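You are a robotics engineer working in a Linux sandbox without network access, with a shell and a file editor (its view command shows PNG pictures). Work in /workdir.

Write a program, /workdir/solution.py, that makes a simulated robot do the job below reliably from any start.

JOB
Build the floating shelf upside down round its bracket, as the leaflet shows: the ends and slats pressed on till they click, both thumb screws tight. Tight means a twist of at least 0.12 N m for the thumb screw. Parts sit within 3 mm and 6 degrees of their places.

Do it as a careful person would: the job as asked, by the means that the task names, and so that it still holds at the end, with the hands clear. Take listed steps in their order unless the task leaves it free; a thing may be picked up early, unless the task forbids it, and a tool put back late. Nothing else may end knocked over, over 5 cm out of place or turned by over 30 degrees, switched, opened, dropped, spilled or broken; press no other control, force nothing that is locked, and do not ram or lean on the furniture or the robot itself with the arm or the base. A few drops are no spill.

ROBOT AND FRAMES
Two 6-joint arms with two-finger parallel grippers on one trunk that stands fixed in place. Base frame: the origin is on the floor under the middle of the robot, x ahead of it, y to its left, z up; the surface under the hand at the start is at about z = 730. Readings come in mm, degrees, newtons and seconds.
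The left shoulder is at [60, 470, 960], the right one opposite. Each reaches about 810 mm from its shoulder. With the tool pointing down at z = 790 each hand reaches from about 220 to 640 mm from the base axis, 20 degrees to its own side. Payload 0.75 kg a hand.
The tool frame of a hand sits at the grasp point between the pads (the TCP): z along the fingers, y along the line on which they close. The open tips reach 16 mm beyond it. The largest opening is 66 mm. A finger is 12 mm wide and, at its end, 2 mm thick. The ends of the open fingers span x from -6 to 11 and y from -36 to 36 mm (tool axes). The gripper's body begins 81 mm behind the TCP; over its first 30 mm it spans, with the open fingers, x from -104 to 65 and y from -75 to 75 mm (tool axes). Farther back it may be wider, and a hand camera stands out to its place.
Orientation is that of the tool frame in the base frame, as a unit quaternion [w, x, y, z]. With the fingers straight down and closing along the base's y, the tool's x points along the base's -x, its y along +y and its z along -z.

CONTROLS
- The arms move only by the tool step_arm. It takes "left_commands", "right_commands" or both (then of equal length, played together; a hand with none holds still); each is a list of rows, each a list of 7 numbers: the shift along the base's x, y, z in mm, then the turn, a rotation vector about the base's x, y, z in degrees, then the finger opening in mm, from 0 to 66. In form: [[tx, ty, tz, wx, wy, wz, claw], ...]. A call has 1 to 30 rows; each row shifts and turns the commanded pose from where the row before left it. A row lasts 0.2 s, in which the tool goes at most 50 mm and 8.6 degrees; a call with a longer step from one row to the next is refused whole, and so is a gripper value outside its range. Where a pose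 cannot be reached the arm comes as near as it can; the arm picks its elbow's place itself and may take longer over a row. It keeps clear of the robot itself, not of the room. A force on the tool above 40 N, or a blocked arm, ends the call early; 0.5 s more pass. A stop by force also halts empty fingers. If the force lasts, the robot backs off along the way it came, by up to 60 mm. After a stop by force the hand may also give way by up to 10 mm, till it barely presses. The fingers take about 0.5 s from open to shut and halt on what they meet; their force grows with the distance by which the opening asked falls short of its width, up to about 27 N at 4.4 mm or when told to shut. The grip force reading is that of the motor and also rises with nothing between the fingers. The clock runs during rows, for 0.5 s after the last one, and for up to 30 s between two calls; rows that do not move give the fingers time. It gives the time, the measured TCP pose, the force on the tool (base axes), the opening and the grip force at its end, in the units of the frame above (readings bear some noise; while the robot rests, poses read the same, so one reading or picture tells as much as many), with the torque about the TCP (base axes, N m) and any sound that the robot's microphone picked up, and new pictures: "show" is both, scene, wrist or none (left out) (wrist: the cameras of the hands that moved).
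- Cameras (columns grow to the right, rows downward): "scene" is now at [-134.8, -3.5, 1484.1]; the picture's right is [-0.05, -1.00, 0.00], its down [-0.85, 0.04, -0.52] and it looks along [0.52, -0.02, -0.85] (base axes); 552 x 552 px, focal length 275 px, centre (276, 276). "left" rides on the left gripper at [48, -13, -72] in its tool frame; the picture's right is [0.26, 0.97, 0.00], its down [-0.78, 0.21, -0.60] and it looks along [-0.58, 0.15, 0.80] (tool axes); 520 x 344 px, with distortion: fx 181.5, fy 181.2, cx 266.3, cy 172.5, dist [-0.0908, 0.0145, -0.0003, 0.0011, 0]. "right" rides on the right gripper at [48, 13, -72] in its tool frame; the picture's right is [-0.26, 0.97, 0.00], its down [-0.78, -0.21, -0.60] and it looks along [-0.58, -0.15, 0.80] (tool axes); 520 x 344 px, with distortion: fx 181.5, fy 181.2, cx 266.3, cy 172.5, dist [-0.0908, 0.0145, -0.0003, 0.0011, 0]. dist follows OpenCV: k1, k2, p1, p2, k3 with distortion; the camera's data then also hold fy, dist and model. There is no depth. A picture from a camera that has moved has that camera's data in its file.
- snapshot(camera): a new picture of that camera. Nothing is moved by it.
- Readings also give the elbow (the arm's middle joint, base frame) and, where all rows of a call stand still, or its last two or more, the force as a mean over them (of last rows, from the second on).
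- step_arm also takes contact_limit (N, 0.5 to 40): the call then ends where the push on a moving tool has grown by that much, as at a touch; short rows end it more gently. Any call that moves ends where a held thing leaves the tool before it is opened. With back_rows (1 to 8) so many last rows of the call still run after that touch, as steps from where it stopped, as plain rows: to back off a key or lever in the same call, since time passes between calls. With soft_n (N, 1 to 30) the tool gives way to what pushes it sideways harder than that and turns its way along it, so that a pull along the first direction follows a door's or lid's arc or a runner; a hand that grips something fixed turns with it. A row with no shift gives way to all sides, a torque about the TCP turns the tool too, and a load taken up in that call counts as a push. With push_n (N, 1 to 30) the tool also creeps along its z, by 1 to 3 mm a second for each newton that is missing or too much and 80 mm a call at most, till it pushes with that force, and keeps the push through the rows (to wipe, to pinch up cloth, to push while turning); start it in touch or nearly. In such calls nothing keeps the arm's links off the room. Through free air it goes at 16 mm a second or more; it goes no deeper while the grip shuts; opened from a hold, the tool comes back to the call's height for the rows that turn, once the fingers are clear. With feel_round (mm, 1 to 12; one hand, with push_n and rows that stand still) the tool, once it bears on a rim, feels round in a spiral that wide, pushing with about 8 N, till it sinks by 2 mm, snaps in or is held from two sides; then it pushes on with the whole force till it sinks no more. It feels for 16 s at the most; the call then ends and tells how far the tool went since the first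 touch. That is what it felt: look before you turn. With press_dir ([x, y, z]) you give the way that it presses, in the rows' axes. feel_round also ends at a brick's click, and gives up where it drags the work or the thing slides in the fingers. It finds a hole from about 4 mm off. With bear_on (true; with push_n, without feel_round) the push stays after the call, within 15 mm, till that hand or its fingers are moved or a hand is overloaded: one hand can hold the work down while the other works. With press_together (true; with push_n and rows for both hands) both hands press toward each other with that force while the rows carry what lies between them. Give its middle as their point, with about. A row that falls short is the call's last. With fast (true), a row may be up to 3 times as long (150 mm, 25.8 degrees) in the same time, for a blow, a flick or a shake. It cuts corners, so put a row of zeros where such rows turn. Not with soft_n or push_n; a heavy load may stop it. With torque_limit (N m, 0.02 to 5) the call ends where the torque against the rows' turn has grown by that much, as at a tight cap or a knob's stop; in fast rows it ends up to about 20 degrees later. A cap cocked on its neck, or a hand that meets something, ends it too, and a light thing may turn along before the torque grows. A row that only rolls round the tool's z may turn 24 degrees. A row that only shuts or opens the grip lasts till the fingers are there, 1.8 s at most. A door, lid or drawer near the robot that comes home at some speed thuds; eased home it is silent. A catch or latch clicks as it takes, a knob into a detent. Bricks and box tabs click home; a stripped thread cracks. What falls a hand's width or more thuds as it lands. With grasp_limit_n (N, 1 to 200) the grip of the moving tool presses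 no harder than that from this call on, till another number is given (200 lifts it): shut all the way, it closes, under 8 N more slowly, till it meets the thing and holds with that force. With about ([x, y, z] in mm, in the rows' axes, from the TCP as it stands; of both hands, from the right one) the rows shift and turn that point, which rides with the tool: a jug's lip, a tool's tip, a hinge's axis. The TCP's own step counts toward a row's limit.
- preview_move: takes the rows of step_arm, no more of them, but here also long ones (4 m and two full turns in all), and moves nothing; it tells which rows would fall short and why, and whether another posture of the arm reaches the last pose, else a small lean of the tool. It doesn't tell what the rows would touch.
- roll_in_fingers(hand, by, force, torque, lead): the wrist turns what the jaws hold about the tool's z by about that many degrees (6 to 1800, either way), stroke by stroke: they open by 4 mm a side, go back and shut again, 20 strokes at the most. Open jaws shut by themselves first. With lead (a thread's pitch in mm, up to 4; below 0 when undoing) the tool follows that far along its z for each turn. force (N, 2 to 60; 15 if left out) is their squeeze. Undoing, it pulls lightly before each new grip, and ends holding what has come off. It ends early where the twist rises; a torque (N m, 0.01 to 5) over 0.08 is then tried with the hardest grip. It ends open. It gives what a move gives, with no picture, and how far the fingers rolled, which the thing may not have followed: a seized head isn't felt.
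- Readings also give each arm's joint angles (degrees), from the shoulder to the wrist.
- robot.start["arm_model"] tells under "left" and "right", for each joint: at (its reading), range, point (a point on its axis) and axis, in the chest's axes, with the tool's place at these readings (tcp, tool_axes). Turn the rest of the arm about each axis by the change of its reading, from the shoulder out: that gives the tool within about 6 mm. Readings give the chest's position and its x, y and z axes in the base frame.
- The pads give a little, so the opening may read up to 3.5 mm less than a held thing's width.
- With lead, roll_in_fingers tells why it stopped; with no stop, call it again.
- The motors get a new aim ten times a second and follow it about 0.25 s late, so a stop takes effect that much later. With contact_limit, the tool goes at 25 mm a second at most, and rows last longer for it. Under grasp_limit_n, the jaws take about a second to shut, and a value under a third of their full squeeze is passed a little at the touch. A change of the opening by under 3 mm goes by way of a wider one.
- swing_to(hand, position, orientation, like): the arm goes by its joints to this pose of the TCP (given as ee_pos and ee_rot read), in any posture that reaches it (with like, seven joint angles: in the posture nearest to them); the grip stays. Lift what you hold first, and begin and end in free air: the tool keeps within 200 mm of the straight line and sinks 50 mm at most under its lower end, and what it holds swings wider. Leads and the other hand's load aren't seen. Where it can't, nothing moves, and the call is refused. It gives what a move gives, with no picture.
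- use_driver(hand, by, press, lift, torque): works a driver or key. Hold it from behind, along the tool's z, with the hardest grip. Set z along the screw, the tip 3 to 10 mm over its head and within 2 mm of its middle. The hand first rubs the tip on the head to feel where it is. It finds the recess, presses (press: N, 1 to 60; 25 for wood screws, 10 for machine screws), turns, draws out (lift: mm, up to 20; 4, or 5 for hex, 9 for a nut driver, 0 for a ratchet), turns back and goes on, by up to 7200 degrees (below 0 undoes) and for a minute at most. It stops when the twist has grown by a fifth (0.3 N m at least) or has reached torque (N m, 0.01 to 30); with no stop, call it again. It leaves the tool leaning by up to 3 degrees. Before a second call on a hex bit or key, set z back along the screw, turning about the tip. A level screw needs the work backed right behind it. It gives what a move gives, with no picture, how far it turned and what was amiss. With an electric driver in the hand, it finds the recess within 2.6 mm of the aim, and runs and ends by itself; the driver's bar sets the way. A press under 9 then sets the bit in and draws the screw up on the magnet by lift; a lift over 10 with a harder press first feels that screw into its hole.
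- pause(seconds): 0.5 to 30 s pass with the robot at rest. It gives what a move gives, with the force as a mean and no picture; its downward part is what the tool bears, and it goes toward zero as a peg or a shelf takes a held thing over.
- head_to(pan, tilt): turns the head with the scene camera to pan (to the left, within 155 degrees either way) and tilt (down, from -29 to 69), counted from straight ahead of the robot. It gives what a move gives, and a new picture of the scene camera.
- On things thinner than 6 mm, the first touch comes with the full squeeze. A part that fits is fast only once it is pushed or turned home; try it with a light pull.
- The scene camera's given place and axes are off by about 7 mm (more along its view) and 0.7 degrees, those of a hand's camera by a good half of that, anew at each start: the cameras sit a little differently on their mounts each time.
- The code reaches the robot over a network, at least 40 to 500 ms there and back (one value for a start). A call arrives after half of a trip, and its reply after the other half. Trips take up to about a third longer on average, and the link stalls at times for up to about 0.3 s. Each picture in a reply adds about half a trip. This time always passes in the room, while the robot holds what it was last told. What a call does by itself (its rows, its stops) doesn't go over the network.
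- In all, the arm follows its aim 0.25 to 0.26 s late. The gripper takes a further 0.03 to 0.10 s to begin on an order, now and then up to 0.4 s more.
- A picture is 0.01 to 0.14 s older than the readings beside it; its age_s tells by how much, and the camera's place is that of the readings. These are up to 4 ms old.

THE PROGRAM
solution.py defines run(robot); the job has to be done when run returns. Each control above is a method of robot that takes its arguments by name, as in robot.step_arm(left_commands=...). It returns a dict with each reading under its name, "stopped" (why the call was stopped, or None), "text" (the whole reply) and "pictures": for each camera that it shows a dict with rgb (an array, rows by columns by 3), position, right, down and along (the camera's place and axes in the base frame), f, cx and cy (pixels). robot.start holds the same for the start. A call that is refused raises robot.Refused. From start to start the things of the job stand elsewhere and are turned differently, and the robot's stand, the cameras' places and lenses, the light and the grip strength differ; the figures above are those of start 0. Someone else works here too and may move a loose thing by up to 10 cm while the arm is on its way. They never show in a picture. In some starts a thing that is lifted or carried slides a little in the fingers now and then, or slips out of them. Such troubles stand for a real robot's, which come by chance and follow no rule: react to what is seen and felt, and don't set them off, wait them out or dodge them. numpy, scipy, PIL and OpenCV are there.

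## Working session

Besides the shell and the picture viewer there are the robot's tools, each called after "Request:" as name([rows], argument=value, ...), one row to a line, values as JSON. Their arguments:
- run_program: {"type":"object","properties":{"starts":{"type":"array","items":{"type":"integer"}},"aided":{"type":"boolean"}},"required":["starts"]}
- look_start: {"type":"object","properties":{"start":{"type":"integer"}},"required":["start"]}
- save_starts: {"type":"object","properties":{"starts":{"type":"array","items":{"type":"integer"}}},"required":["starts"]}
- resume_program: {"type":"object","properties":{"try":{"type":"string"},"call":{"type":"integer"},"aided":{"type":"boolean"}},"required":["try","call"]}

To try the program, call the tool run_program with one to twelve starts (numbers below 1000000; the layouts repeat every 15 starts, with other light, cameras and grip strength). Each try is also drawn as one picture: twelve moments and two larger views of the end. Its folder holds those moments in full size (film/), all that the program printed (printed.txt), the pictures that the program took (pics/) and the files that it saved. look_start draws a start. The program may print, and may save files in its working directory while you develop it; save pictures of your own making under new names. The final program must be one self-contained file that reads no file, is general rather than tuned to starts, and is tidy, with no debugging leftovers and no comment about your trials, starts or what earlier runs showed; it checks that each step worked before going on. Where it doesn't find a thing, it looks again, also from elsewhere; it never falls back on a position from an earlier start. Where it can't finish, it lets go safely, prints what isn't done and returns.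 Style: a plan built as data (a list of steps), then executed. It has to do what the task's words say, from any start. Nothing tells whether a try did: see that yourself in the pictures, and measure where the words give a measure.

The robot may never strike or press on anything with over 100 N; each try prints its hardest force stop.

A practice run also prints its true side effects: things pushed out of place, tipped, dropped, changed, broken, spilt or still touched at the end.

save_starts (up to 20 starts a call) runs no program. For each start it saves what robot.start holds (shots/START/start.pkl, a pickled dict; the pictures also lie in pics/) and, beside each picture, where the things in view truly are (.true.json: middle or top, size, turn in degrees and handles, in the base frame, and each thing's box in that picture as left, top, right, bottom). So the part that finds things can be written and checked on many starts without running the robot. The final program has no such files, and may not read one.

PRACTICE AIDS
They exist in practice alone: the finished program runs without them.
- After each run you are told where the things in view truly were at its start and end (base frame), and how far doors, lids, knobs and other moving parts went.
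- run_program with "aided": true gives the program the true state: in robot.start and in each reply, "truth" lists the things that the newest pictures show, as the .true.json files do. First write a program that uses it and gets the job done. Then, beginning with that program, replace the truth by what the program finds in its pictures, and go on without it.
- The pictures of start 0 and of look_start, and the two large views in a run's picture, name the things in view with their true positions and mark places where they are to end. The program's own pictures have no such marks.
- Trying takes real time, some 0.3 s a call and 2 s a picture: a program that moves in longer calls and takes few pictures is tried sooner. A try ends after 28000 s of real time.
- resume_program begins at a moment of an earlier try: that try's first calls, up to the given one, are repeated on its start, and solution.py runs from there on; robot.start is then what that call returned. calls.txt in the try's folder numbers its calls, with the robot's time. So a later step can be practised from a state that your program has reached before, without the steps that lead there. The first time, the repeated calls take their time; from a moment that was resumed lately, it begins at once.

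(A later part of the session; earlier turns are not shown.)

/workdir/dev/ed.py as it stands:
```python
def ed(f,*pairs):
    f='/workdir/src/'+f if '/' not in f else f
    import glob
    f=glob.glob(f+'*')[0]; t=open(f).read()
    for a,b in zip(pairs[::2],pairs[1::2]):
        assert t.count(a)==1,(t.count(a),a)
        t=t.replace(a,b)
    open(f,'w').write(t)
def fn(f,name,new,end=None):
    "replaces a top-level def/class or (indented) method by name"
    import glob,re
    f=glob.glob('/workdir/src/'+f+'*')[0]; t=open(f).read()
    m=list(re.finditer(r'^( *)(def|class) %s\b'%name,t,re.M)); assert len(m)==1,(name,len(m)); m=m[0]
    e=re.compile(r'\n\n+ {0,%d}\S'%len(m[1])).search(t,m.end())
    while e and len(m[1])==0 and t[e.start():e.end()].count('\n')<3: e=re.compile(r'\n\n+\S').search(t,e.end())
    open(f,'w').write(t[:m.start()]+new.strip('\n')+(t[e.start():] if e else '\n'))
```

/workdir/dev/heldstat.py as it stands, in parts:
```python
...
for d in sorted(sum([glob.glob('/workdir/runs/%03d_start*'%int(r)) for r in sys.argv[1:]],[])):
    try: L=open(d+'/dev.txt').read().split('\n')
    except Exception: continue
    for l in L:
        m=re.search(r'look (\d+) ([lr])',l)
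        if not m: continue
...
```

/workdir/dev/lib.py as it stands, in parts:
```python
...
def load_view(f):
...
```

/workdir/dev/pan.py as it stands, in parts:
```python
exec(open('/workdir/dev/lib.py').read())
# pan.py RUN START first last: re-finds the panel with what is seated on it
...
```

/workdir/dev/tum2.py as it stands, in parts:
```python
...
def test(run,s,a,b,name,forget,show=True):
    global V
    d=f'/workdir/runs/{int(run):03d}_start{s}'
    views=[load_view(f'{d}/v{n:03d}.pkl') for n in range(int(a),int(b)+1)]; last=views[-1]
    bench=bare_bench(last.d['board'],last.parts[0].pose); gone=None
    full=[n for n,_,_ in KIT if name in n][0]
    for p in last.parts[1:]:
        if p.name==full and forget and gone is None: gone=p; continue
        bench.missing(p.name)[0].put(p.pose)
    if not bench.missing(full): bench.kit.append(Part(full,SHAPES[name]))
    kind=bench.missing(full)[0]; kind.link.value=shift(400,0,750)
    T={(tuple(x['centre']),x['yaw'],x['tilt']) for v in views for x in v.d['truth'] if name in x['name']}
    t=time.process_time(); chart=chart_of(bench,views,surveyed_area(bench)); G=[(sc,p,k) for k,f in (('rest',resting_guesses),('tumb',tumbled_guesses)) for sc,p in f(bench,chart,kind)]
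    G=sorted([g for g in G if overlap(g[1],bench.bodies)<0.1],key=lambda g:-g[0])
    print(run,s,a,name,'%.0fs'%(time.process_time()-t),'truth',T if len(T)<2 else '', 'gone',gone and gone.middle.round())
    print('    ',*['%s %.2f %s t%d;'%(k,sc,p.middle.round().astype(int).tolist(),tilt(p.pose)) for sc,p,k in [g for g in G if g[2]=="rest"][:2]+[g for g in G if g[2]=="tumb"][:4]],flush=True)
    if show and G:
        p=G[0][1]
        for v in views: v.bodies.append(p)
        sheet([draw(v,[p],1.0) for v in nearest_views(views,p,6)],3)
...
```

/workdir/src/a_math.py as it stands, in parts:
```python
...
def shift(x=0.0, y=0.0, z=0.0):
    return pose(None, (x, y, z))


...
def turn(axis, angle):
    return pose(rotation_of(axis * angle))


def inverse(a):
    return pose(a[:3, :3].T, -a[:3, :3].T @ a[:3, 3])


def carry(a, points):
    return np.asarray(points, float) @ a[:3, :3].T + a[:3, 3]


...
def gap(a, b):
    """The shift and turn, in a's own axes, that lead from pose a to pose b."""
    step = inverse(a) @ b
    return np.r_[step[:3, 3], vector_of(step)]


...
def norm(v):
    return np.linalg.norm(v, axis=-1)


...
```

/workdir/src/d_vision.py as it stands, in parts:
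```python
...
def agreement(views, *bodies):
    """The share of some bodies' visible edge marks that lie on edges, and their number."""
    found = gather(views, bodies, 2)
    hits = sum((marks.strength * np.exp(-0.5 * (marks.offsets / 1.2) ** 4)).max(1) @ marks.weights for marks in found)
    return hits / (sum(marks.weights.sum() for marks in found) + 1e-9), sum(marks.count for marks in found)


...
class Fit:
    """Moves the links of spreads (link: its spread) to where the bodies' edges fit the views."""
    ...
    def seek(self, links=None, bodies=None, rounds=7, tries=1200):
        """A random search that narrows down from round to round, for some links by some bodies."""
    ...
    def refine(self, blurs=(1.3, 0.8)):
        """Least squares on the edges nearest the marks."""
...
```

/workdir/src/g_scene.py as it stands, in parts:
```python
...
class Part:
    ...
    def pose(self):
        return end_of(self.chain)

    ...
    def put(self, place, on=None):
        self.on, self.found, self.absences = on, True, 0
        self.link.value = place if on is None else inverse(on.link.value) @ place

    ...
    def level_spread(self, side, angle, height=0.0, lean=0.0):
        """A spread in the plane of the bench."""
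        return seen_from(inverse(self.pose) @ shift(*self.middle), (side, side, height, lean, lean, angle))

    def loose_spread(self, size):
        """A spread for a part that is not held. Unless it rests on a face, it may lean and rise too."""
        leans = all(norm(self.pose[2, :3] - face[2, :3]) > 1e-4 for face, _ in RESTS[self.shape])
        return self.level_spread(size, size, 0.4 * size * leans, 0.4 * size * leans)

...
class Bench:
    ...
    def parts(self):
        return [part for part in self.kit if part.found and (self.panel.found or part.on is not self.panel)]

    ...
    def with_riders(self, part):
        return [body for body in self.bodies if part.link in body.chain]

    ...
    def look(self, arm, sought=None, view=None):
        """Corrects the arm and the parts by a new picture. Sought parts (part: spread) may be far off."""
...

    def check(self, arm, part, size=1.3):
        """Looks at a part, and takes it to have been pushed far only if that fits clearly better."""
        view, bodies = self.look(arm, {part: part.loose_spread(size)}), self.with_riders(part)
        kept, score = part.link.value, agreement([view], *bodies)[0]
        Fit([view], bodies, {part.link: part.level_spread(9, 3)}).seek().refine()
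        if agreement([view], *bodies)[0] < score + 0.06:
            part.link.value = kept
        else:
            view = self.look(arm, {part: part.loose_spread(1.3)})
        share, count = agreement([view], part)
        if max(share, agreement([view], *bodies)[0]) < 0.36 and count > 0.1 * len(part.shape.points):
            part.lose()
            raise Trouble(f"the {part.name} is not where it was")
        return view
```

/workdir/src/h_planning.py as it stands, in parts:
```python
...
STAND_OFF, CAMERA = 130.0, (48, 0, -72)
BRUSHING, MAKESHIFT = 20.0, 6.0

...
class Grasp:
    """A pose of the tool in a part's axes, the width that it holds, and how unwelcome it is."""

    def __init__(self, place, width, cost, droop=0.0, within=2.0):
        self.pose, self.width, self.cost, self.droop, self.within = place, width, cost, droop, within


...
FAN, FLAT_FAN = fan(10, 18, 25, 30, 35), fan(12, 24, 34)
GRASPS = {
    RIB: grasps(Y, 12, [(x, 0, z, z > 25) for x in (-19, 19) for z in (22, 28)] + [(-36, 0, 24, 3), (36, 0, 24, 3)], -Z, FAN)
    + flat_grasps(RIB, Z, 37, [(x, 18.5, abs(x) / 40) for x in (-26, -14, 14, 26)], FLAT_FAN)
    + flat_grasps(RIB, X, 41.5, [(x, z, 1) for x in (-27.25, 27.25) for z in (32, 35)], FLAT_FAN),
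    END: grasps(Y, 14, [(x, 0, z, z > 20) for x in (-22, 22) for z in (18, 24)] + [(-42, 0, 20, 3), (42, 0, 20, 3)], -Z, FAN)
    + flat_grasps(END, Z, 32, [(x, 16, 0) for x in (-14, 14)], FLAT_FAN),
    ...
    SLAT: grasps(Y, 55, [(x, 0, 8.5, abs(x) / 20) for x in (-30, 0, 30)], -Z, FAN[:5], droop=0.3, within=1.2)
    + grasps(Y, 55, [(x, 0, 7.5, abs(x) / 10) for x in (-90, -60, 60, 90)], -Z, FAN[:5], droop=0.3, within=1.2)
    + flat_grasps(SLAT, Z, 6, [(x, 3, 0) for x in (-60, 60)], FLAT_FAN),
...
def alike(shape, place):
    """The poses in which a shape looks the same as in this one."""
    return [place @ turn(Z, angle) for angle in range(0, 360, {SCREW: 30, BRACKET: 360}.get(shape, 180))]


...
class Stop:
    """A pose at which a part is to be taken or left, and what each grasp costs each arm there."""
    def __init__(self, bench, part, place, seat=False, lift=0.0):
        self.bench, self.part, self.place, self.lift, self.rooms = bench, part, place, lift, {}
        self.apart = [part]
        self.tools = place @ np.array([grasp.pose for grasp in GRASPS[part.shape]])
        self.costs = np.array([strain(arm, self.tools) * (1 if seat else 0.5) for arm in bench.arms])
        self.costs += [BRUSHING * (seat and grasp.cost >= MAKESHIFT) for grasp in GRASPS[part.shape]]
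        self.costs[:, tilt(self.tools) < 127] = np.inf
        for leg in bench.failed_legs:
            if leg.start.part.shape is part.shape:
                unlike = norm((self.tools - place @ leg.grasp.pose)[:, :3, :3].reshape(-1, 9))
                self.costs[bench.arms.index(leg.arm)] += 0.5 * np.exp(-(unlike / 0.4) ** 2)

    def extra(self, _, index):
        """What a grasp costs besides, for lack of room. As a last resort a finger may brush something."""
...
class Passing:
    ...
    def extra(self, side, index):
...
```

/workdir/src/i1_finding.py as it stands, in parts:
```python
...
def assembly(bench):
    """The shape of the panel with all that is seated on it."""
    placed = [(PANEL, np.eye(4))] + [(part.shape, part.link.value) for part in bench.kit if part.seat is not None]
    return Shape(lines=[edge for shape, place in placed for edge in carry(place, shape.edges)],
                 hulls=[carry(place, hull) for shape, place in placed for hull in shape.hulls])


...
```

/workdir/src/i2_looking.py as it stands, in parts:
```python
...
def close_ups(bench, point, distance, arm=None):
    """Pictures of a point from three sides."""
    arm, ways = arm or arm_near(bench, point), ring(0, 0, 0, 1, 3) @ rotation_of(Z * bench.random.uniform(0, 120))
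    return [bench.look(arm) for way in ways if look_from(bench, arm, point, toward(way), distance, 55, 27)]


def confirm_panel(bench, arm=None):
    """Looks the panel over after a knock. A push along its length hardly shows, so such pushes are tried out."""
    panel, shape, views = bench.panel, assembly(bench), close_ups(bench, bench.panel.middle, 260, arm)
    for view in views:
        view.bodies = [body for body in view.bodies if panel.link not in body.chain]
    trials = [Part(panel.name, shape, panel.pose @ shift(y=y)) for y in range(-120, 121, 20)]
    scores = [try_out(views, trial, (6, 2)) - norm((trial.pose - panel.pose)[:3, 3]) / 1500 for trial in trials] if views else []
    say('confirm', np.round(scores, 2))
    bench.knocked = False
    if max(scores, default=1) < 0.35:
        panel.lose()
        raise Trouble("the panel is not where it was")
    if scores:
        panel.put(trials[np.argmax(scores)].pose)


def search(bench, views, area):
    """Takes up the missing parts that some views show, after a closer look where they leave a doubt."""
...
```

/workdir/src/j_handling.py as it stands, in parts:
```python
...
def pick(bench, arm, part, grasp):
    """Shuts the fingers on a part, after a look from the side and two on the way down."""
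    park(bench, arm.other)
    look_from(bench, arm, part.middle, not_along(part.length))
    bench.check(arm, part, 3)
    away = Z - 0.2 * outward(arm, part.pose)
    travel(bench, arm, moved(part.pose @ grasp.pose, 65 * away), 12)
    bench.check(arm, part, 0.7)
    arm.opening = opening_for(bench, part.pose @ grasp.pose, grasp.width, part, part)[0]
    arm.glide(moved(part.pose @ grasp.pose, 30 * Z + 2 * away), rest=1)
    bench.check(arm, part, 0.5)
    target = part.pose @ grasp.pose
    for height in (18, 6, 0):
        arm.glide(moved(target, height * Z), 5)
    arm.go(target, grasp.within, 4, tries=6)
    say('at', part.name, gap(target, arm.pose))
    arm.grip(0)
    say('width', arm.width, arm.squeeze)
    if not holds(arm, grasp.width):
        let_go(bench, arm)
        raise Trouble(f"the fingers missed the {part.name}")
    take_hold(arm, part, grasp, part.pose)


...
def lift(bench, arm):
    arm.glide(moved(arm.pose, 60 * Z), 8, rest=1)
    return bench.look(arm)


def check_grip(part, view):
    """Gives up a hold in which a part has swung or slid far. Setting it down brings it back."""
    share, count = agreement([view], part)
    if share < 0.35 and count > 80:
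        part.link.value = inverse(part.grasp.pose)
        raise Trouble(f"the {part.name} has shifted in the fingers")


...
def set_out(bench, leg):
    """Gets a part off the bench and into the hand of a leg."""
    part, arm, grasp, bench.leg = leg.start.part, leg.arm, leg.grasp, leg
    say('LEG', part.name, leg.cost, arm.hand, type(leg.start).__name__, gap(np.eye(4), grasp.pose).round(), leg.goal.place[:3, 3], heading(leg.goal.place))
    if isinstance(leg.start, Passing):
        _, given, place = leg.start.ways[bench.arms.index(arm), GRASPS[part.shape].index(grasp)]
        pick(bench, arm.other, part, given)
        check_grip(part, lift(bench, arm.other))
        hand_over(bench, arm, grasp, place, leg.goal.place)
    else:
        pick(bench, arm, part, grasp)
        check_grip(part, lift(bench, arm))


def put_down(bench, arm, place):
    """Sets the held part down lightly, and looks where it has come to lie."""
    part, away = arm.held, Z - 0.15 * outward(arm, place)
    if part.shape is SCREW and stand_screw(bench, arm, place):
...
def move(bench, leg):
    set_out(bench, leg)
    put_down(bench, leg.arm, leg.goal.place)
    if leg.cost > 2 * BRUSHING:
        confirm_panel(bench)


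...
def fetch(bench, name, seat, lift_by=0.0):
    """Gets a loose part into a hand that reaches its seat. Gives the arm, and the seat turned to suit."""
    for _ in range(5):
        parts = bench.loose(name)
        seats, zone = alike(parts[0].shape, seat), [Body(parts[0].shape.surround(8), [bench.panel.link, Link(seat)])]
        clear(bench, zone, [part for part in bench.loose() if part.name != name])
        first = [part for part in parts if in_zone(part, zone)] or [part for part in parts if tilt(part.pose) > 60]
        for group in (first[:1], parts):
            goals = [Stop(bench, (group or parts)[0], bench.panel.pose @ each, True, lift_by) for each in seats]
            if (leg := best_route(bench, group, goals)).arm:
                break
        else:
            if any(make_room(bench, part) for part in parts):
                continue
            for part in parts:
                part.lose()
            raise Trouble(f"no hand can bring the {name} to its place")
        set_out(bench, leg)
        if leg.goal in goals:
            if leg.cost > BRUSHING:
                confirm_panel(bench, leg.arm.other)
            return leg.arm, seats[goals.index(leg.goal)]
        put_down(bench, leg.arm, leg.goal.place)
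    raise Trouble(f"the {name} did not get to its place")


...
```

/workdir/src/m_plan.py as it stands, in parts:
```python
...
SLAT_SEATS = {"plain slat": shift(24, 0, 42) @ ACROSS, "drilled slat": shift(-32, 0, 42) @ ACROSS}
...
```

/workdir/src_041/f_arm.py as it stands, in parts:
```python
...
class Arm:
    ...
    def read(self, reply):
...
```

```bash
cd /workdir; cp -r src src_043b; cat > /tmp/e4.py <<'EOF'
exec(open('/workdir/dev/ed.py').read())
ed('h_', 'BRUSHING, MAKESHIFT = 20.0, 6.0', 'BRUSHING = 20.0',
 '''    """A pose of the tool in a part's axes, the width that it holds, and how unwelcome it is."""

    def __init__(self, place, width, cost, droop=0.0, within=2.0):
        self.pose, self.width, self.cost, self.droop, self.within = place, width, cost, droop, within
''','''    """A pose of the tool in a part's axes, the width that it holds, and how unwelcome it is."""

    def __init__(self, place, width, cost, droop=0.0, within=2.0, steady=True):
        self.pose, self.width, self.cost, self.droop, self.within, self.steady = place, width, cost, droop, within, steady
''',
 'for x in (-90, -60, 60, 90)], -Z, FAN[:5], droop=0.3, within=1.2)', 'for x in (-90, -60, 60, 90)], -Z, FAN[:5], droop=0.3, within=1.2, steady=False)',
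 '(seat and grasp.cost >= MAKESHIFT)', '(seat and not grasp.steady)')
ed('j_', '''    target = part.pose @ grasp.pose
    for height in (18, 6, 0):''','''    target = part.pose @ grasp.pose
    bench.knocked |= Stop(bench, part, part.pose).extra(arm, GRASPS[part.shape].index(grasp)) > BRUSHING - 2
    for height in (18, 6, 0):''',
'''        check_grip(part, lift(bench, arm))


def put_down''','''        check_grip(part, lift(bench, arm))
    if bench.knocked:
        confirm_panel(bench, arm.other)


def put_down''',
'''    if leg.cost > 2 * BRUSHING:
        confirm_panel(bench)
''','',
'''            if leg.cost > BRUSHING:
                confirm_panel(bench, leg.arm.other)
''','')
ed('i2_', '''    panel, shape, views = bench.panel, assembly(bench), close_ups(bench, bench.panel.middle, 260, arm)
''','''    panel, shape, bench.knocked = bench.panel, assembly(bench), False
    views = close_ups(bench, panel.middle, 260, arm)
''','''    bench.knocked = False
    if max''','''    if max''')
ed('g_', '''        view, bodies = self.look(arm, {part: part.loose_spread(size)}), self.with_riders(part)
        kept, score = part.link.value, agreement([view], *bodies)[0]
        Fit([view], bodies, {part.link: part.level_spread(9, 3)}).seek().refine()
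        if agreement([view], *bodies)[0] < score + 0.06:
            part.link.value = kept
        else:
            view = self.look(arm, {part: part.loose_spread(1.3)})
''','''        view, bodies = self.look(arm, {part: part.loose_spread(size)}), self.with_riders(part)
        if self.refit(view, part, part.level_spread(9, 3)):
            view = self.look(arm, {part: part.loose_spread(1.3)})
''','''    def check(self, arm, part, size=1.3):
        """Looks at a part, and takes it to have been pushed far only if that fits clearly better."""
''','''    def refit(self, view, part, spread):
        """Seeks a part farther off, and moves it only if that fits clearly better. Tells whether it did."""
        bodies, kept = self.with_riders(part), part.link.value
        score = agreement([view], *bodies)[0]
        Fit([view], bodies, {part.link: spread}).seek().refine()
        if agreement([view], *bodies)[0] < score + 0.06:
            part.link.value = kept
        return part.link.value is not kept

    def check(self, arm, part, size=1.3):
        """Looks at a part, which may have been pushed."""
''')
EOF
python /tmp/e4.py; cat src/d_vision.py | sed -n 1,245p; cat dev/lib.py
```

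```text
# ---------------------------------------------------------------- fitting edge models to pictures

MARK_SPACING = 4.0
EDGE_WORTH = 24.0


class Body:
    """A shape at the end of a chain of links."""

    def __init__(self, shape, chain, grow=-0.1):
        self.shape, self.chain, self.grow = shape, tuple(chain), grow

    @property
    def pose(self):
        return end_of(self.chain)


class View:
    """A picture, the chain of links that places its camera, and the bodies that it may show."""

    def __init__(self, picture, chain, bodies, fingers=()):
        self.rgb, self.chain, self.fingers = picture["rgb"], tuple(chain), list(fingers)
        self.bodies = [*bodies, *fingers]
        self.focal = np.array([picture["f"], picture.get("fy", picture["f"])])
        self.centre = np.array([picture["cx"], picture["cy"]]) - 0.5
        self.dist = np.array(picture.get("dist", np.zeros(5)), float)
        self.size = np.array(self.rgb.shape[1::-1])
        self._slopes = None

    @property
    def pose(self):
        return end_of(self.chain)

    @property
    def slopes(self):
        """Colour gradients along x and y, and the brightness against which they count."""
        if self._slopes is None:
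            image = cv2.GaussianBlur(self.rgb.astype(np.float32), (0, 0), 0.6)
            scale = 1 / (cv2.GaussianBlur(image.mean(2), (0, 0), 3) + 40)
            self._slopes = (cv2.Scharr(image, -1, 1, 0) / 32, cv2.Scharr(image, -1, 0, 1) / 32, scale)
        return self._slopes

    def project(self, local):
        """The pixels of points given in the camera's frame."""
        depth = np.maximum(local[..., 2], 1.0)
        x, y = local[..., 0] / depth, local[..., 1] / depth
        k1, k2, p1, p2, k3 = self.dist
        r2 = np.minimum(x * x + y * y, 6)
        gain = 1 + r2 * (k1 + r2 * (k2 + r2 * k3))
        return np.stack([x * gain + 2 * p1 * x * y + p2 * (r2 + 2 * x * x),
                         y * gain + p1 * (r2 + 2 * y * y) + 2 * p2 * x * y], -1) * self.focal + self.centre

    def pixels(self, points):
        return self.project(carry(inverse(self.pose), points))

    def rays(self, pixels):
        """The directions, in the base frame, in which these pixels look."""
        matrix = np.array([[self.focal[0], 0, self.centre[0]], [0, self.focal[1], self.centre[1]], [0, 0, 1]])
        flat = cv2.undistortPoints(np.array(pixels, float).reshape(-1, 1, 2), matrix, self.dist)[:, 0]
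        return unit(np.c_[flat, np.ones(len(flat))]) @ self.pose[:3, :3].T

    def sees(self, points, own=None, border=3):
        """Whether each point is in the picture with no body in front of it."""
        camera = self.pose
        local = carry(inverse(camera), points)
        pixels = self.project(local)
        seen = (local[:, 2] > 12) & (pixels > border).all(1) & (pixels < self.size - 1 - border).all(1)
        for body in self.bodies:
            if seen.any():
                back = inverse(body.pose)
                grow = -0.1 if body is own else body.grow
                seen[seen] = ~body.shape.hides(carry(back, camera[:3, 3]), carry(back, points[seen]), grow)
        return seen

    def profiles(self, pixels, normals, reach):
        """How strongly an edge runs across each normal, at each pixel's distance along it."""
        along_x, along_y, scale = self.slopes
        offsets = np.arange(-reach, reach + 1, dtype=np.float32)
        line = (pixels[:, None] + normals[:, None] * offsets[:, None]).astype(np.float32)
        tangent = (normals[:, None, ::-1] * (-1, 1)).astype(np.float32)
        grids = [line + tangent * side for side in (-1.5, 0, 1.5)]
        gx = sum(cv2.remap(along_x, grid, None, cv2.INTER_LINEAR) for grid in grids) / 3
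        gy = sum(cv2.remap(along_y, grid, None, cv2.INTER_LINEAR) for grid in grids) / 3
        nx, ny = normals[:, None, :1], normals[:, None, 1:]
        across, along = norm(gx * nx + gy * ny), norm(gy * nx - gx * ny)
        return np.maximum(across - 0.7 * along, 0), cv2.remap(scale, line, None, cv2.INTER_LINEAR)


class Marks:
    """The points on a body's edges that a view should show, and the edges found near them."""

    def __init__(self, view, body, reach, spacing=MARK_SPACING):
        self.view, self.body = view, body
        place, camera = body.pose, view.pose
        points, steps, owners = body.shape.marks(carry(inverse(place), camera[:3, 3]))
        relative = inverse(camera) @ place
        ends = [view.project(carry(relative, points + steps * side)) for side in (-0.5, 0.5)]
        run = ends[1] - ends[0]
        keep = np.diff(np.floor(np.cumsum(np.minimum(norm(run), spacing)) / spacing + 1e-6), prepend=0) > 0
        keep[keep] = view.sees(carry(place, points[keep]), body)
        self.points, self.count, self.reach = points[keep], int(keep.sum()), reach
        if not self.count:
            return
        # The marks of one edge err together, so a long edge counts for little more than a short one.
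        self.weights = 1 / (1 + np.bincount(owners[keep])[owners[keep]] * spacing / EDGE_WORTH)
        self.pixels = view.project(carry(relative, self.points))
        self.normals = unit(run[keep][:, ::-1] * (-1, 1))
        power, scale = view.profiles(self.pixels, self.normals, reach + 1)
        before, middle, after = power[:, :-2], power[:, 1:-1], power[:, 2:]
        peak = (middle > before) & (middle >= after)
        self.offsets = np.arange(-reach, reach + 1) + peak * (after - before) / (
            2 * np.maximum(2 * middle - before - after, 1e-6))
        contrast = (middle * scale[:, 1:-1]) ** 2
        self.strength = peak * contrast / (contrast + 0.045 ** 2)

    def linearise(self, columns):
        """Each mark's shift along its normal so far, and its rate for each free link."""
        camera = self.view.pose
        world = carry(self.body.pose, self.points)
        local = carry(inverse(camera), world)
        here = self.view.project(local)
        slope = np.stack([((self.view.project(local + 0.01 * axis) - here) * self.normals).sum(1)
                          for axis in (X, Y, Z)], 1) * 100 @ camera[:3, :3].T
        rates = np.zeros((self.count, 6 * len(columns)))
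        for chain, sign in ((self.body.chain, 1), (self.view.chain, -1)):
            frame = np.eye(4)
            for link in chain:
                frame = frame @ link.value
                if link in columns:
                    pull = slope @ frame[:3, :3]
                    lever = np.radians(np.cross(carry(inverse(frame), world), pull))
                    rates[:, 6 * columns[link]:6 * columns[link] + 6] += sign * np.c_[pull, lever]
        return ((here - self.pixels) * self.normals).sum(1), rates

    def match(self, position, blur):
        """The miss to the likeliest edge for each mark, and the trust in it."""
        misses = self.offsets - position[:, None]
        weights = self.strength * np.exp(-0.5 * (misses / blur) ** 2)
        rows, best = np.arange(self.count), weights.argmax(1)
        return misses[rows, best], weights[rows, best] / (weights.sum(1) + 0.3)


def gather(views, bodies, reach, spacing=MARK_SPACING):
    found = [Marks(view, body, reach, spacing) for view in views for body in view.bodies
             if bodies is None or body in bodies]
    return [marks for marks in found if marks.count]


def agreement(views, *bodies):
    """The share of some bodies' visible edge marks that lie on edges, and their number."""
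    found = gather(views, bodies, 2)
    hits = sum((marks.strength * np.exp(-0.5 * (marks.offsets / 1.2) ** 4)).max(1) @ marks.weights for marks in found)
    return hits / (sum(marks.weights.sum() for marks in found) + 1e-9), sum(marks.count for marks in found)


def as_matrix(spread):
    """A spread is six standard deviations, or a matrix whose columns are the likely steps."""
    spread = np.array(spread, float)
    return spread if spread.ndim == 2 else np.diag(spread)[:, spread > 0]


def seen_from(frame, spread):
    """A spread that is given in the axes of a frame, in those of the frame's parent."""
    axes = frame[:3, :3]
    lever = np.radians(np.cross(frame[:3, 3], axes.T).T)
    return np.block([[axes, lever], [np.zeros((3, 3)), axes]]) @ as_matrix(spread)


class Fit:
    """Moves the links of spreads (link: its spread) to where the bodies' edges fit the views."""

    def __init__(self, views, bodies, spreads):
        self.views, self.bodies = views, bodies
        self.columns = {link: k for k, link in enumerate(spreads)}
        self.priors = {link: link.value for link in spreads}
        self.scale = block_diag(*map(as_matrix, spreads.values()))
        self.guess = np.zeros(self.scale.shape[1])
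        self.covariance = np.eye(len(self.guess))

    def adopt(self, guess):
        self.guess = guess
        for link, step in zip(self.columns, (self.scale @ guess).reshape(-1, 6)):
            link.value = self.priors[link] @ twist(step)

    def undo(self):
        self.adopt(np.zeros(len(self.guess)))

    def doubt(self, link):
        """The covariance that is left for a link."""
        scale = self.scale[6 * self.columns[link]:][:6]
        return scale @ self.covariance @ scale.T

    def seek(self, links=None, bodies=None, rounds=7, tries=1200):
        """A random search that narrows down from round to round, for some links by some bodies."""
        bodies = bodies or self.bodies
        found = gather(self.views, bodies, 1, 6)
        if not found:
            return self
        chosen = np.repeat([link in (links or self.columns) for link in self.columns], 6)
        chosen = np.eye(len(self.guess))[:, self.scale[chosen].any(0)]
        rates = np.concatenate([marks.linearise(self.columns)[1] for marks in found]) @ self.scale @ chosen
        reach = int(np.clip(3 * np.percentile(norm(rates), 80), 4, 45))
        peaks = np.zeros((len(rates), 4 * reach + 5), np.float32)
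        row = 0
        for marks in gather(self.views, bodies, reach, 6):
            cells = np.round(2 * (marks.offsets + reach + 1)).astype(int)
            np.add.at(peaks, (row + np.arange(marks.count)[:, None], cells), marks.strength)
            row += marks.count
        keep = np.unique(np.linspace(0, len(rates) - 1, 500).astype(int))
        rates, peaks = rates[keep].astype(np.float32), peaks[keep]
        weights = np.concatenate([marks.weights for marks in found]).astype(np.float32)
        total, weights = weights.sum(), weights[keep] / weights[keep].sum()
        starts, free = np.arange(len(peaks)) * peaks.shape[1], chosen.shape[1]
        random = np.random.default_rng(0)
        guesses = np.r_[np.zeros((1, free)), random.normal(size=(3 * tries, free)) * 1.2]
        for blur in np.geomspace(max(reach / 9, 1.2), 0.9, rounds):
            kernel = cv2.getGaussianKernel(2 * int(6 * blur) + 1, 2 * blur).astype(np.float32)
            field = cv2.filter2D(peaks, -1, kernel.T / kernel.max(), borderType=cv2.BORDER_CONSTANT)
            field = field / (1 + 0.5 * field)
            field -= 0.6 * cv2.blur(field, (int(16 * blur) | 1, 1))
            cells = (2 * (guesses.astype(np.float32) @ rates.T + reach + 1) + 0.5).astype(int)
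            scores = field.ravel()[cells.clip(0, peaks.shape[1] - 1) + starts] @ weights
            elite = guesses[np.argsort(((guesses + self.guess @ chosen) ** 2).sum(1) / (3 * total) - scores)[:tries // 20]]
            spread = np.linalg.inv(rates.T * weights @ rates / (0.6 * blur) ** 2 + 4 * np.eye(free))
            steps = random.normal(size=(tries, free)) @ np.linalg.cholesky(spread).T
            guesses = np.r_[elite, elite[(random.random(tries) ** 2 * len(elite)).astype(int)] + steps]
        self.adopt(self.guess + chosen @ elite[0])
        return self

    def refine(self, blurs=(1.3, 0.8)):
        """Least squares on the edges nearest the marks."""
        for blur in blurs:
            found = gather(self.views, self.bodies, int(2.5 * blur + 1.5))
            for _ in range(3):
                normal, pull = np.eye(len(self.guess)), -self.guess
                for marks in found:
                    position, rates = marks.linearise(self.columns)
                    rates = rates @ self.scale
                    miss, trust = marks.match(position, blur)
                    trust = 2 * trust * marks.weights / max(blur, 0.8) ** 2
                    normal += rates.T @ (rates * trust[:, None])
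                    pull += rates.T @ (miss * trust)
                self.adopt(self.guess + np.linalg.solve(normal, pull))
        self.covariance = np.linalg.inv(normal)
        return self
import glob,pickle,sys,time,os
for _f in sorted(glob.glob('/workdir/src/*.py')): exec(compile(open(_f).read(),_f,'exec'))
np.set_printoptions(precision=2,suppress=True,linewidth=190)
def camT(pic):
    u,_,v=np.linalg.svd(np.stack([pic['right'],pic['down'],pic['along']],1)); return pose(u@v,pic['position'])
def readT(st,h):
    q=st[h+'_ee_rot']; return pose(Rotation.from_quat([*q[1:],q[0]]).as_matrix(),st[h+'_ee_pos'])
def draw(view,bodies=None,s=1.2,rot=True,text='',gamma=1):
    im=cv2.resize(np.ascontiguousarray(view.rgb[...,::-1]),None,fx=s,fy=s,interpolation=cv2.INTER_CUBIC)
    if gamma!=1: im=(255*(im/255.)**gamma).astype(np.uint8)
    for m in gather([view],bodies,2,3 if s>1.5 else 4):
        hit=(m.strength*np.exp(-.5*(m.offsets/.9)**4)).max(1)
        for p,h in zip(m.pixels,hit): cv2.circle(im,tuple(np.int32(((p+.5)*s-.5)*16)),12,(0,255,0) if h>.3 else (255,0,255),-1,cv2.LINE_AA,4)
    if rot and view.rgb.shape[0]!=view.rgb.shape[1]: im=np.ascontiguousarray(im[::-1,::-1])
    cv2.putText(im,str(text),(4,14),0,.5,(0,255,255),1)
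    return im
def sheet(ims,cols,name='/workdir/pics/a.png'):
    h=max(i.shape[0] for i in ims); w=max(i.shape[1] for i in ims)
    W=np.zeros((h*((len(ims)+cols-1)//cols),w*cols,3),np.uint8)
    for k,i in enumerate(ims): W[k//cols*h:k//cols*h+i.shape[0],k%cols*w:k%cols*w+i.shape[1]]=i
    cv2.imwrite(name,W)
def survey(s): return [e for e in pickle.load(open(glob.glob(f'/workdir/runs/00[67]_start{s}/log.pkl')[0],'rb')) if 'pic' in e]
def truths(L):
    th={}
    for e in L:
        for x in e['truth'] or []: th[(x['name'],tuple(x['centre']))]=x
    return list(th.values())
def true_bodies(th):
    B=[]
    for x in th:
        c=x['centre']; n=x['name']; z=x['foot_top_z'][0]; k=None
        if x['tilt']: continue
        if 'rib' in n: k='RIB',shift(c[0],c[1],z)@turn(Z,x['yaw']+90)
        if 'spar' in n: k='SPAR',shift(c[0],c[1],z)@turn(Z,x['yaw'])
        if 'end piece' in n: k='END',shift(c[0],c[1],z)@turn(Z,x['yaw']+90)
        if 'slat' in n: k=('DRILLED' if 'drill' in n and 'DRILLED' in globals() else 'SLAT'),shift(c[0],c[1],z)@turn(Z,x['yaw'])
        if 'panel' in n: k='PANEL',shift(c[0],c[1],z)@turn(Z,x['yaw']+90)
        if 'board' in n: k='BOARD',shift(c[0],c[1],739)@turn(Z,x['yaw']+90)
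        if 'bracket' in n and 'BRACKET' in globals(): k='BRACKET',shift(c[0],c[1],z)@turn(Z,x['yaw']+90)
        if 'screw' in n and 'SCREW' in globals(): k='SCREW',shift(c[0],c[1],z)
        if k: b=Body(globals()[k[0]],[Link(k[1])]); b.name=k[0]; B.append(b)
    return B
MOUNTS=pickle.load(open('/workdir/dev/mounts.pkl','rb'))
def hand_view(e,s,B,mount=None):
    h=e['cam']; t=Link(readT(e['state'],h)); w=e['state'][h+'_gripper_width']
    v=View(e['pic'],[t,mount or Link(MOUNTS[s,h])],B+[Body(FINGER,[t,Link(finger_pose(sd,w))],1.0) for sd in (-1,1)]); v.tool=t; v.read=t.value; v.h=h; v.q=np.delete(e['state'][h+'_joint angles'],2); return v
def ortho(v,T,ur,vr,s=4,grid=10,gamma=1,text=''):
    U,W=np.meshgrid(np.arange(ur[0],ur[1],1/s),np.arange(vr[1],vr[0],-1/s)); P=carry(inverse(v.pose)@T,np.stack([U,W,0*U],-1))
    uv=v.project(P).astype(np.float32); uv[P[...,2]<10]=-9
    im=cv2.remap(np.ascontiguousarray(v.rgb[...,::-1]),uv,None,cv2.INTER_CUBIC); im=(255*(im/255.)**gamma).astype(np.uint8)
    for u in range(int(np.ceil(ur[0]/grid))*grid,int(ur[1]),grid):
        x=int(round((u-ur[0])*s)); im[::3,x]=(255,0,0) ; 
        if u%(2*grid)==0: cv2.putText(im,str(u),(x+1,im.shape[0]-3),0,.35,(0,0,255))
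    for w in range(int(np.ceil(vr[0]/grid))*grid+0,int(vr[1]),grid):
        y=min(int(round((vr[1]-w)*s)),im.shape[0]-1); im[y,::3]=(255,0,0)
        if w%(2*grid)==0: cv2.putText(im,str(w),(1,y-1),0,.35,(0,0,255))
    cv2.putText(im,str(text),(30,12),0,.45,(0,255,255))
    return im
def plot(series,w=400,h=260,title='',xr=None,yr=None,lines=True):
    im=np.full((h,w,3),255,np.uint8); X_=np.concatenate([s[0] for s in series]); Y_=np.concatenate([s[1] for s in series])
    x0,x1=xr or (X_.min(),X_.max()+1e-9); y0,y1=yr or (Y_.min(),Y_.max()+1e-9)
    f=lambda x,y:(int(40+(x-x0)/(x1-x0)*(w-50)),int(h-20-(y-y0)/(y1-y0)*(h-40)))
    for v in np.linspace(y0,y1,5): cv2.line(im,f(x0,v),f(x1,v),(220,220,220)); cv2.putText(im,'%.2f'%v,(0,f(x0,v)[1]+3),0,.35,(0,0,0))
    for v in np.linspace(x0,x1,5): cv2.putText(im,'%.1f'%v,(f(v,y0)[0]-15,h-5),0,.35,(0,0,0))
    for k,s in enumerate(series):
        c=[(255,0,0),(0,0,255),(0,160,0),(200,0,200),(0,160,200),(100,100,100),(200,160,0),(0,0,0)][k%8]; P=[f(x,y) for x,y in zip(*s)]
        for a,b in zip(P,P[1:]):
            if lines: cv2.line(im,a,b,c,1,cv2.LINE_AA)
        for a in P: cv2.circle(im,a,2,c,-1)
    cv2.putText(im,title,(45,12),0,.45,(0,0,0)); return im
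SHAPES=dict(block=BLOCK,rib=RIB,spar=SPAR,end=END,drilled=DRILLED,slat=SLAT,plain=SLAT,panel=PANEL,bracket=BRACKET,screw=SCREW,thumb=SCREW)
def say(*a): V and print('   ',*[np.round(x,2) if not isinstance(x,str) else x for x in a])
V='-v' in sys.argv
NOTE=say
def load_view(f):
    d=pickle.load(open(f,'rb')); tool=Link(d['tool']); parts=[]
    class A: link=tool
    for n,P,on in d['parts']:
        p=Part(n,SHAPES[n.split()[0]],P); parts.append(p)
        if on=='arm': p.put(P,A)
    fingers=[Body(FINGER,[tool,Link(finger_pose(s,d['width']))],1.0) for s in (-1,1)]
    v=View(dict(rgb=d['rgb'],f=d['focal'][0],fy=d['focal'][1],cx=d['centre'][0]+.5,cy=d['centre'][1]+.5,dist=d['dist']),[tool,Link(d['mount'])],[Part('board',STOCKED if d.get('stocked') else BOARD,d['board']),Part('block',BLOCK,d.get('block',d['board']@BLOCK_PLACE))]+parts,fingers)
    v.tool=tool; v.parts=parts; v.held=next((p for p in parts if p.on),None); v.fingers=fingers; v.d=d
    return v
def zoom(v,box,s=4,bodies=None,text=''):
    im=draw(v,bodies,s=s,rot=False)[box[1]*s:box[3]*s,box[0]*s:box[2]*s]; im=np.ascontiguousarray(im[::-1,::-1]); cv2.putText(im,str(text),(4,14),0,.5,(0,255,255),1); return im

def bare_bench(board,panel):
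    b=Bench.__new__(Bench); b.random=np.random.default_rng(0); b.kit=[Part(n,s) for n,s,c in KIT for _ in range(c)]; b.board=Part('board',BOARD); b.panel=b.kit[0]; b.board.put(board); b.block=Part('block',BLOCK); b.block.put(board@BLOCK_PLACE); b.panel.put(panel); b.searches=0; return b
```

```bash
cd /workdir; export OMP_NUM_THREADS=1 OPENBLAS_NUM_THREADS=1; cat > dev/slat2.py <<'EOF'
exec(open('/workdir/dev/lib.py').read())
import re
for d in sorted(glob.glob('runs/04[0-9]_start*')):
    if not os.path.exists(d+'/dev.txt'): continue
    L=open(d+'/dev.txt').read().split('\n')
    for i,l in enumerate(L):
        if re.search('FINAL (plain|drilled)',l):
            n=int(re.search(r'look (\d+)',L[i-1])[1]); v=load_view(f'{d}/v{n:03d}.pkl'); nm='plain' if 'plain' in l else 'drilled'
            p=[q for q in v.parts if q.name.startswith(nm)][0]; pan=v.parts[0]
            seat=min(alike(p.shape,pan.pose@SLAT_SEATS[p.name]),key=lambda e:norm(gap(e,p.pose)[3:]))
            a0=agreement([v],p)[0]; g0=gap(seat,p.pose)
            best=None
            for z in (0,3):
                p.put(seat@shift(z=z)); Fit([v],[p],{p.link:p.level_spread(3,0.8,2,1.2)}).seek().refine()
                r=(agreement([v],p)[0],gap(seat,p.pose)); best=r if best is None or r[0]>best[0] else best
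            T={k:x for x in v.d['truth'] or [] for k in ('panel',nm) if k in x['name']}
            tr=''
            if len(T)==2:
                P=shift(*T['panel']['centre'])@turn(Z,T['panel']['yaw']+90); c=carry(inverse(P),T[nm]['centre']); 
                tr=(c.round(0),T[nm]['yaw']-T['panel']['yaw'],T[nm]['tilt'])
            nxt=next((x for x in L[i+1:] if 'STEP' in x and 'press' not in x),'')
            k=sum('] press ' in x for x in L[i+1:L.index(nxt,i)]) if nxt else -1
            print(d[5:],n,nm,'%.2f'%a0,g0.round(1),'| %.2f'%best[0],best[1].round(1),'*' if best[0]>a0+0.06 else ' ',tr,k)
EOF
python dev/slat2.py
```

```text
040_start18 130 plain 0.69 [ 0.1 -0.7  1.5  0.  -0.1  0.1] | 0.71 [-0.5 -0.8  1.9  0.2 -0.2  0.3]   (array([24.,  0., 22.]), 0.0, 0) 9
040_start18 144 drilled 0.83 [-0.1 -0.3  1.1 -0.   0.2 -0.3] | 0.84 [-0.6 -0.2  1.9 -0.   0.3 -0.3]   (array([-32.,   1.,  22.]), 0.0, 0) 3
040_start19 173 plain 0.71 [-0.2  0.7  0.4 -0.   0.5 -0. ] | 0.71 [-0.3  0.8  0.2  0.1  0.7  0.1]   (array([23.,  0., 22.]), 0.0, 0) 3
040_start19 193 drilled 0.86 [ 0.1 -0.3  1.4 -0.  -0.2 -0.3] | 0.87 [ 0.4 -0.4  1.7 -0.2 -0.2 -0.3]   (array([-32.,   0.,  22.]), 0.0, 0) 2
040_start22 186 plain 0.68 [0.1 0.7 1.9 0.1 0.  0.2] | 0.69 [-2.3  1.5 -0.2  0.5  0.1  0.1]   (array([24.,  0., 22.]), 0.0, 0) 9
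040_start22 199 drilled 0.84 [ 0.5  0.   1.8 -0.  -0.3 -0.2] | 0.84 [ 1.3 -0.   2.2 -0.2 -0.3 -0.2]   (array([-32.,   0.,  22.]), 0.0, 0) 3
040_start23 182 plain 0.63 [ 0.2  0.1  2.5 -0.   0.  -0.1] | 0.67 [-2.6  0.9  0.6  0.1  0.  -0.4]   (array([23., -0., 22.]), 0.0, 0) 2
040_start23 195 drilled 0.78 [ 0.2  0.3  1.   0.  -0.  -0.1] | 0.78 [ 0.1  0.3  1.   0.3 -0.  -0.1]   (array([-32.,  -0.,  22.]), 0.0, 0) 1
041_start32 163 plain 0.68 [0.2 0.1 0.4 0.  0.1 0.1] | 0.70 [1.3 0.1 0.8 0.  0.5 0. ]   (array([24.,  1., 22.]), 0.0, 0) 5
041_start32 174 drilled 0.90 [-0.2 -0.2  1.3 -0.   0.2 -0.2] | 0.90 [-0.5 -0.2  1.5 -0.1  0.2 -0.2]   (array([-32.,  -0.,  22.]), 0.0, 0) 3
041_start35 150 plain 0.71 [ 0.4  0.3  0.6  0.  -0.3  0.4] | 0.66 [ 1.5 -0.3  3.7  0.4 -1.2  0.1]   (array([23.,  0., 22.]), 0.0, 0) 6
041_start35 162 drilled 0.87 [ 0.3 -0.3  1.   0.  -0.  -0.2] | 0.87 [ 1.  -0.4  1.6  0.2  0.  -0.2]   (array([-32.,  -1.,  22.]), 0.0, 0) 2
041_start37 187 plain 0.77 [-0.1  0.2  0.8 -0.  -0.3  0. ] | 0.78 [-2.1  0.4  1.5 -0.2 -0.6  0.1]   (array([24.,  0., 22.]), 0.0, 0) 4
041_start37 198 drilled 0.84 [-0.3 -0.4  1.2  0.   0.1 -0.2] | 0.85 [-1.1 -0.4  1.9  0.1  0.1 -0.1]   (array([-32.,   0.,  22.]), 0.0, 0) 2
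041_start38 220 plain 0.70 [ 0.2  0.   1.6 -0.  -0.  -0.1] | 0.75 [ 1.9 -0.   1.7 -0.3  0.1 -0. ]   (array([23.,  0., 22.]), 0.0, 0) 3
041_start38 231 drilled 0.80 [ 0.3 -0.2  1.3  0.  -0.1 -0.3] | 0.81 [ 2.  -0.3  1.8 -0.1  0.  -0.4]   (array([-32.,   0.,  22.]), 180.0, 0) 2
041_start39 122 plain 0.75 [-0.2 -0.2  1.8 -0.  -0.1  0.2] | 0.80 [ 2.5 -0.7  0.6 -0.3  0.  -0. ]   (array([24.,  0., 22.]), 0.0, 0) 2
041_start40 137 plain 0.70 [-0.  -0.8  1.5  0.  -0.1  0.3] | 0.68 [-1.7 -1.   1.7  0.3  0.1  0.3]   (array([24., -0., 22.]), 0.0, 0) 4
041_start40 148 drilled 0.89 [ 0.4  0.   1.2 -0.   0.2 -0.1] | 0.89 [ 0.4 -0.   1.2 -0.1  0.2 -0.1]   (array([-32.,  -0.,  22.]), 0.0, 0) 1
041_start41 147 plain 0.70 [ 0.1 -0.3  2.   0.1 -0.5  0.4] | 0.75 [-0.6 -0.3  2.3  1.  -0.6  0.5]   (array([24., -1., 22.]), 0.0, 0) 2
041_start42 137 plain 0.74 [ 0.  -0.6  3.2  0.   0.4  0.4] | 0.83 [ 4.  -1.7 -0.   1.2  0.2  0.4] * (array([24., -1., 22.]), 0.0, 0) 4
041_start42 148 drilled 0.87 [-0.5 -0.4  1.6  0.   0.2 -0.1] | 0.91 [-0.5 -0.4  1.7 -0.   0.2 -0.2]   (array([-32.,  -1.,  22.]), 0.0, 0) 2
041_start43 390 plain 0.73 [ 0.2  0.3  0.  -0.  -0.3 -0.2] | 0.78 [-3.8  0.9  1.9  0.  -0.8  0.2]   (array([25., -0., 22.]), 0.0, 0) 5
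041_start43 401 drilled 0.85 [-0.2  0.1  1.6  0.   0.3 -0. ] | 0.85 [-0.4  0.2  1.9  0.2  0.3  0.1]   (array([-31.,  -0.,  22.]), 0.0, 0) 3
041_start44 166 plain 0.86 [-0.   0.7  2.3  0.  -0.5  0.3] | 0.87 [-1.8  1.7 -1.1  0.   0.2  0.6]   (array([24.,  0., 22.]), 0.0, 0) 6
041_start44 179 drilled 0.88 [-0.5 -0.3  1.4 -0.  -0.  -0.1] | 0.88 [-0.8 -0.3  1.6 -0.1 -0.  -0. ]   (array([-32.,  -1.,  22.]), 0.0, 0) 2
042_start37 184 plain 0.83 [ 0.2 -0.6  3.6  0.   0.6  0.2] | 0.86 [ 2.1 -0.7  3.7  0.1  1.1  0.1]   (array([24., -0., 22.]), 0.0, 0) 3
042_start37 210 drilled 0.85 [ 0.5  0.5  2.   0.  -0.2 -0.2] | 0.86 [ 1.7  0.4  3.1 -0.2 -0.2 -0.2]   (array([-32.,   0.,  22.]), 0.0, 0) 2
042_start46 155 plain 0.48 [ 0.1  0.   3.3 -0.   0.4  0.3] | 0.65 [3.6 0.2 4.1 0.  0.4 0.4] * (array([26., -0., 26.]), 1.0, 2) 0
042_start46 168 plain 0.87 [-0.3 -0.2  0.1  0.   0.3  0.2] | 0.85 [-1.6 -0.4 -0.3 -0.1  0.1  0.3]   (array([24., -0., 22.]), 0.0, 0) 2
042_start46 179 drilled 0.70 [-0.2  0.2  1.6 -0.  -0.6 -0.3] | 0.92 [ 0.6  2.6  3.6 -0.2 -1.1  0.9] * (array([-34.,  -0.,  24.]), 181.0, 1) 8
042_start46 192 drilled 0.88 [-0.2 -0.   1.   0.  -0.  -0.2] | 0.88 [-0.7 -0.   1.7 -0.   0.1 -0.2]   (array([-32.,   0.,  22.]), 180.0, 0) 4
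043_start37 208 plain 0.28 [-0.1 -0.1 -1.2  0.   0.   0.2] | 0.87 [ 2.5 -4.3  2.3  0.3 -0.8 -1. ] * (array([21., -1., 24.]), -1.0, 1) 0
043_start37 249 plain 0.36 [-0.3 -0.2  3.3 -0.   0.7  0.3] | 0.41 [-1.7 -0.   1.8  0.2  1.2  1. ]   (array([14.,  0., 24.]), 4.0, 1) 0
043_start37 274 plain 0.76 [-0.2  0.3  3.4  0.  -0.6  0.1] | 0.78 [ 2.1  0.7  1.9 -0.   0.4  0.7]   (array([24.,  0., 22.]), 0.0, 0) 3
043_start37 285 drilled 0.83 [-0.2 -0.2  0.9  0.   0.1 -0.3] | 0.85 [-1.3 -0.   1.9  0.4  0.2 -0.3]   (array([-33.,  -0.,  22.]), 0.0, 0) 3
043_start41 155 plain 0.71 [-0.1  0.3  0.9  0.  -0.5  0. ] | 0.73 [-1.8  0.3  0.9 -0.  -0.9  0. ]   (array([24.,  0., 22.]), 0.0, 0) 3
043_start41 166 drilled 0.75 [-0.2  0.3  1.1 -0.  -0.   0.1] | 0.78 [-1.   0.3  1.6 -0.2 -0.   0. ]   (array([-31.,   0.,  22.]), 0.0, 0) 1
043_start43 143 plain 0.67 [-0.2 -0.4  3.4 -0.   0.9  0.2] | 0.72 [ 0.7 -1.3  0.2  0.1  0.2  0.5]   (array([24.,  1., 22.]), 0.0, 0) 4
043_start43 169 drilled 0.66 [-0.4  0.2  2.   0.   0.7 -0.3] | 0.74 [-2.4  0.2  2.3  0.2  0.3 -0.3] * (array([-33., -54.,  24.]), 0.0, 1) 8
043_start43 186 drilled 0.30 [-0.2  0.1  2.2 -0.   0.1 -0.2] | 0.47 [-0.8 -1.5  3.9  0.   0.4  0.8] * (array([-33., -33.,  24.]), 0.0, 1) 0
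043_start43 200 drilled 0.65 [ 0.8 -0.   1.3 -0.1 -0.3 -0.4] | 0.72 [ 2.6 -0.1  2.4 -0.3 -0.2 -0.5] * (array([-32., -89.,  25.]), 0.0, 2) 8
043_start43 220 drilled 0.56 [ 0.6 -0.2  3.4  0.1 -1.   0.3] | 0.68 [ 5.1 -0.8  6.1  0.6 -1.2 -0.3] * (array([-23., -94.,  27.]), 0.0, 1) 8
043_start43 237 drilled 0.59 [-0.6  0.2 -0.3  0.  -0.1 -0.2] | 0.75 [-6.  -0.9  5.4  0.3  0.6 -0.1] * (array([ -33., -102.,   25.]), 0.0, 1) 8
043_start43 282 drilled 0.46 [ 0.3 -0.1  0.4 -0.  -0.  -0.5] | 0.77 [ 6.9  2.9  3.5 -0.4  0.1  0.4] * (array([-35., -95.,  25.]), -1.0, 2) 0
043_start46 154 plain 0.69 [-0.2 -0.   0.2  0.   0.1 -0.1] | 0.69 [-1.1 -0.   0.4  0.1 -0.2 -0.1]   (array([23.,  1., 22.]), 0.0, 0) 6
043_start46 167 drilled 0.72 [-0.1  1.2  4.7 -0.1  0.1  0.2] | 0.78 [ 0.1  1.6  2.8 -0.3 -0.7  0.1]   (array([-35.,   0.,  24.]), 181.0, 1) 8
043_start46 180 drilled 0.92 [ 0.  -0.2  1.   0.   0.1 -0.2] | 0.91 [-0.  -0.2  1.   0.1  0.1 -0.2]   (array([-32.,   0.,  22.]), 180.0, 0) 2
043_start47 202 plain 0.66 [ 0.4  0.   0.   0.  -0.1 -0.1] | 0.66 [-3.7  0.5  2.2 -0.2 -0.7  0.6]   (array([24.,  0., 22.]), 0.0, 0) 3
043_start47 213 drilled 0.66 [-1.4 -0.2  1.5  0.1 -0.4 -0.4] | 0.78 [-4.  -1.8  4.1  0.2 -0.4  0.3] * (array([-33.,   1.,  26.]), 0.0, 1) 2
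043_start48 144 plain 0.72 [-0.3 -0.2  3.6 -0.   0.7  0.2] | 0.75 [-1.  -1.   1.8  0.2 -0.2  0.5]   (array([24.,  1., 22.]), 0.0, 0) 2
043_start48 155 drilled 0.90 [ 0.3  0.1  1.3 -0.   0.2 -0.1] | 0.90 [ 0.6  0.1  1.2 -0.1  0.3 -0.1]   (array([-31.,  -0.,  22.]), 0.0, 0) 2
043_start50 146 plain 0.66 [ 0.   0.6  3.2  0.  -0.6 -0. ] | 0.73 [ 0.3  1.2  1.8 -0.3 -0.8  0.1] * (array([24., -0., 22.]), 0.0, 0) 3
043_start50 157 drilled 0.72 [ 0.  -0.1  2.4 -0.  -0.5 -0.2] | 0.89 [ 0.8  2.1  4.2 -0.1 -0.9  0.9] * (array([-34.,  -0.,  24.]), 1.0, 1) 7
043_start55 155 plain 0.69 [-0.  -0.2  1.5  0.  -0.3  0.1] | 0.70 [-0.8 -0.2  2.   0.2 -0.5  0.2]   (array([25.,  0., 22.]), 0.0, 0) 3
043_start55 166 drilled 0.88 [-0.2 -0.3  1.3  0.   0.2 -0.3] | 0.91 [-0.4 -0.3  1.9  0.   0.4 -0.3]   (array([-33.,   0.,  22.]), 0.0, 0) 1
```

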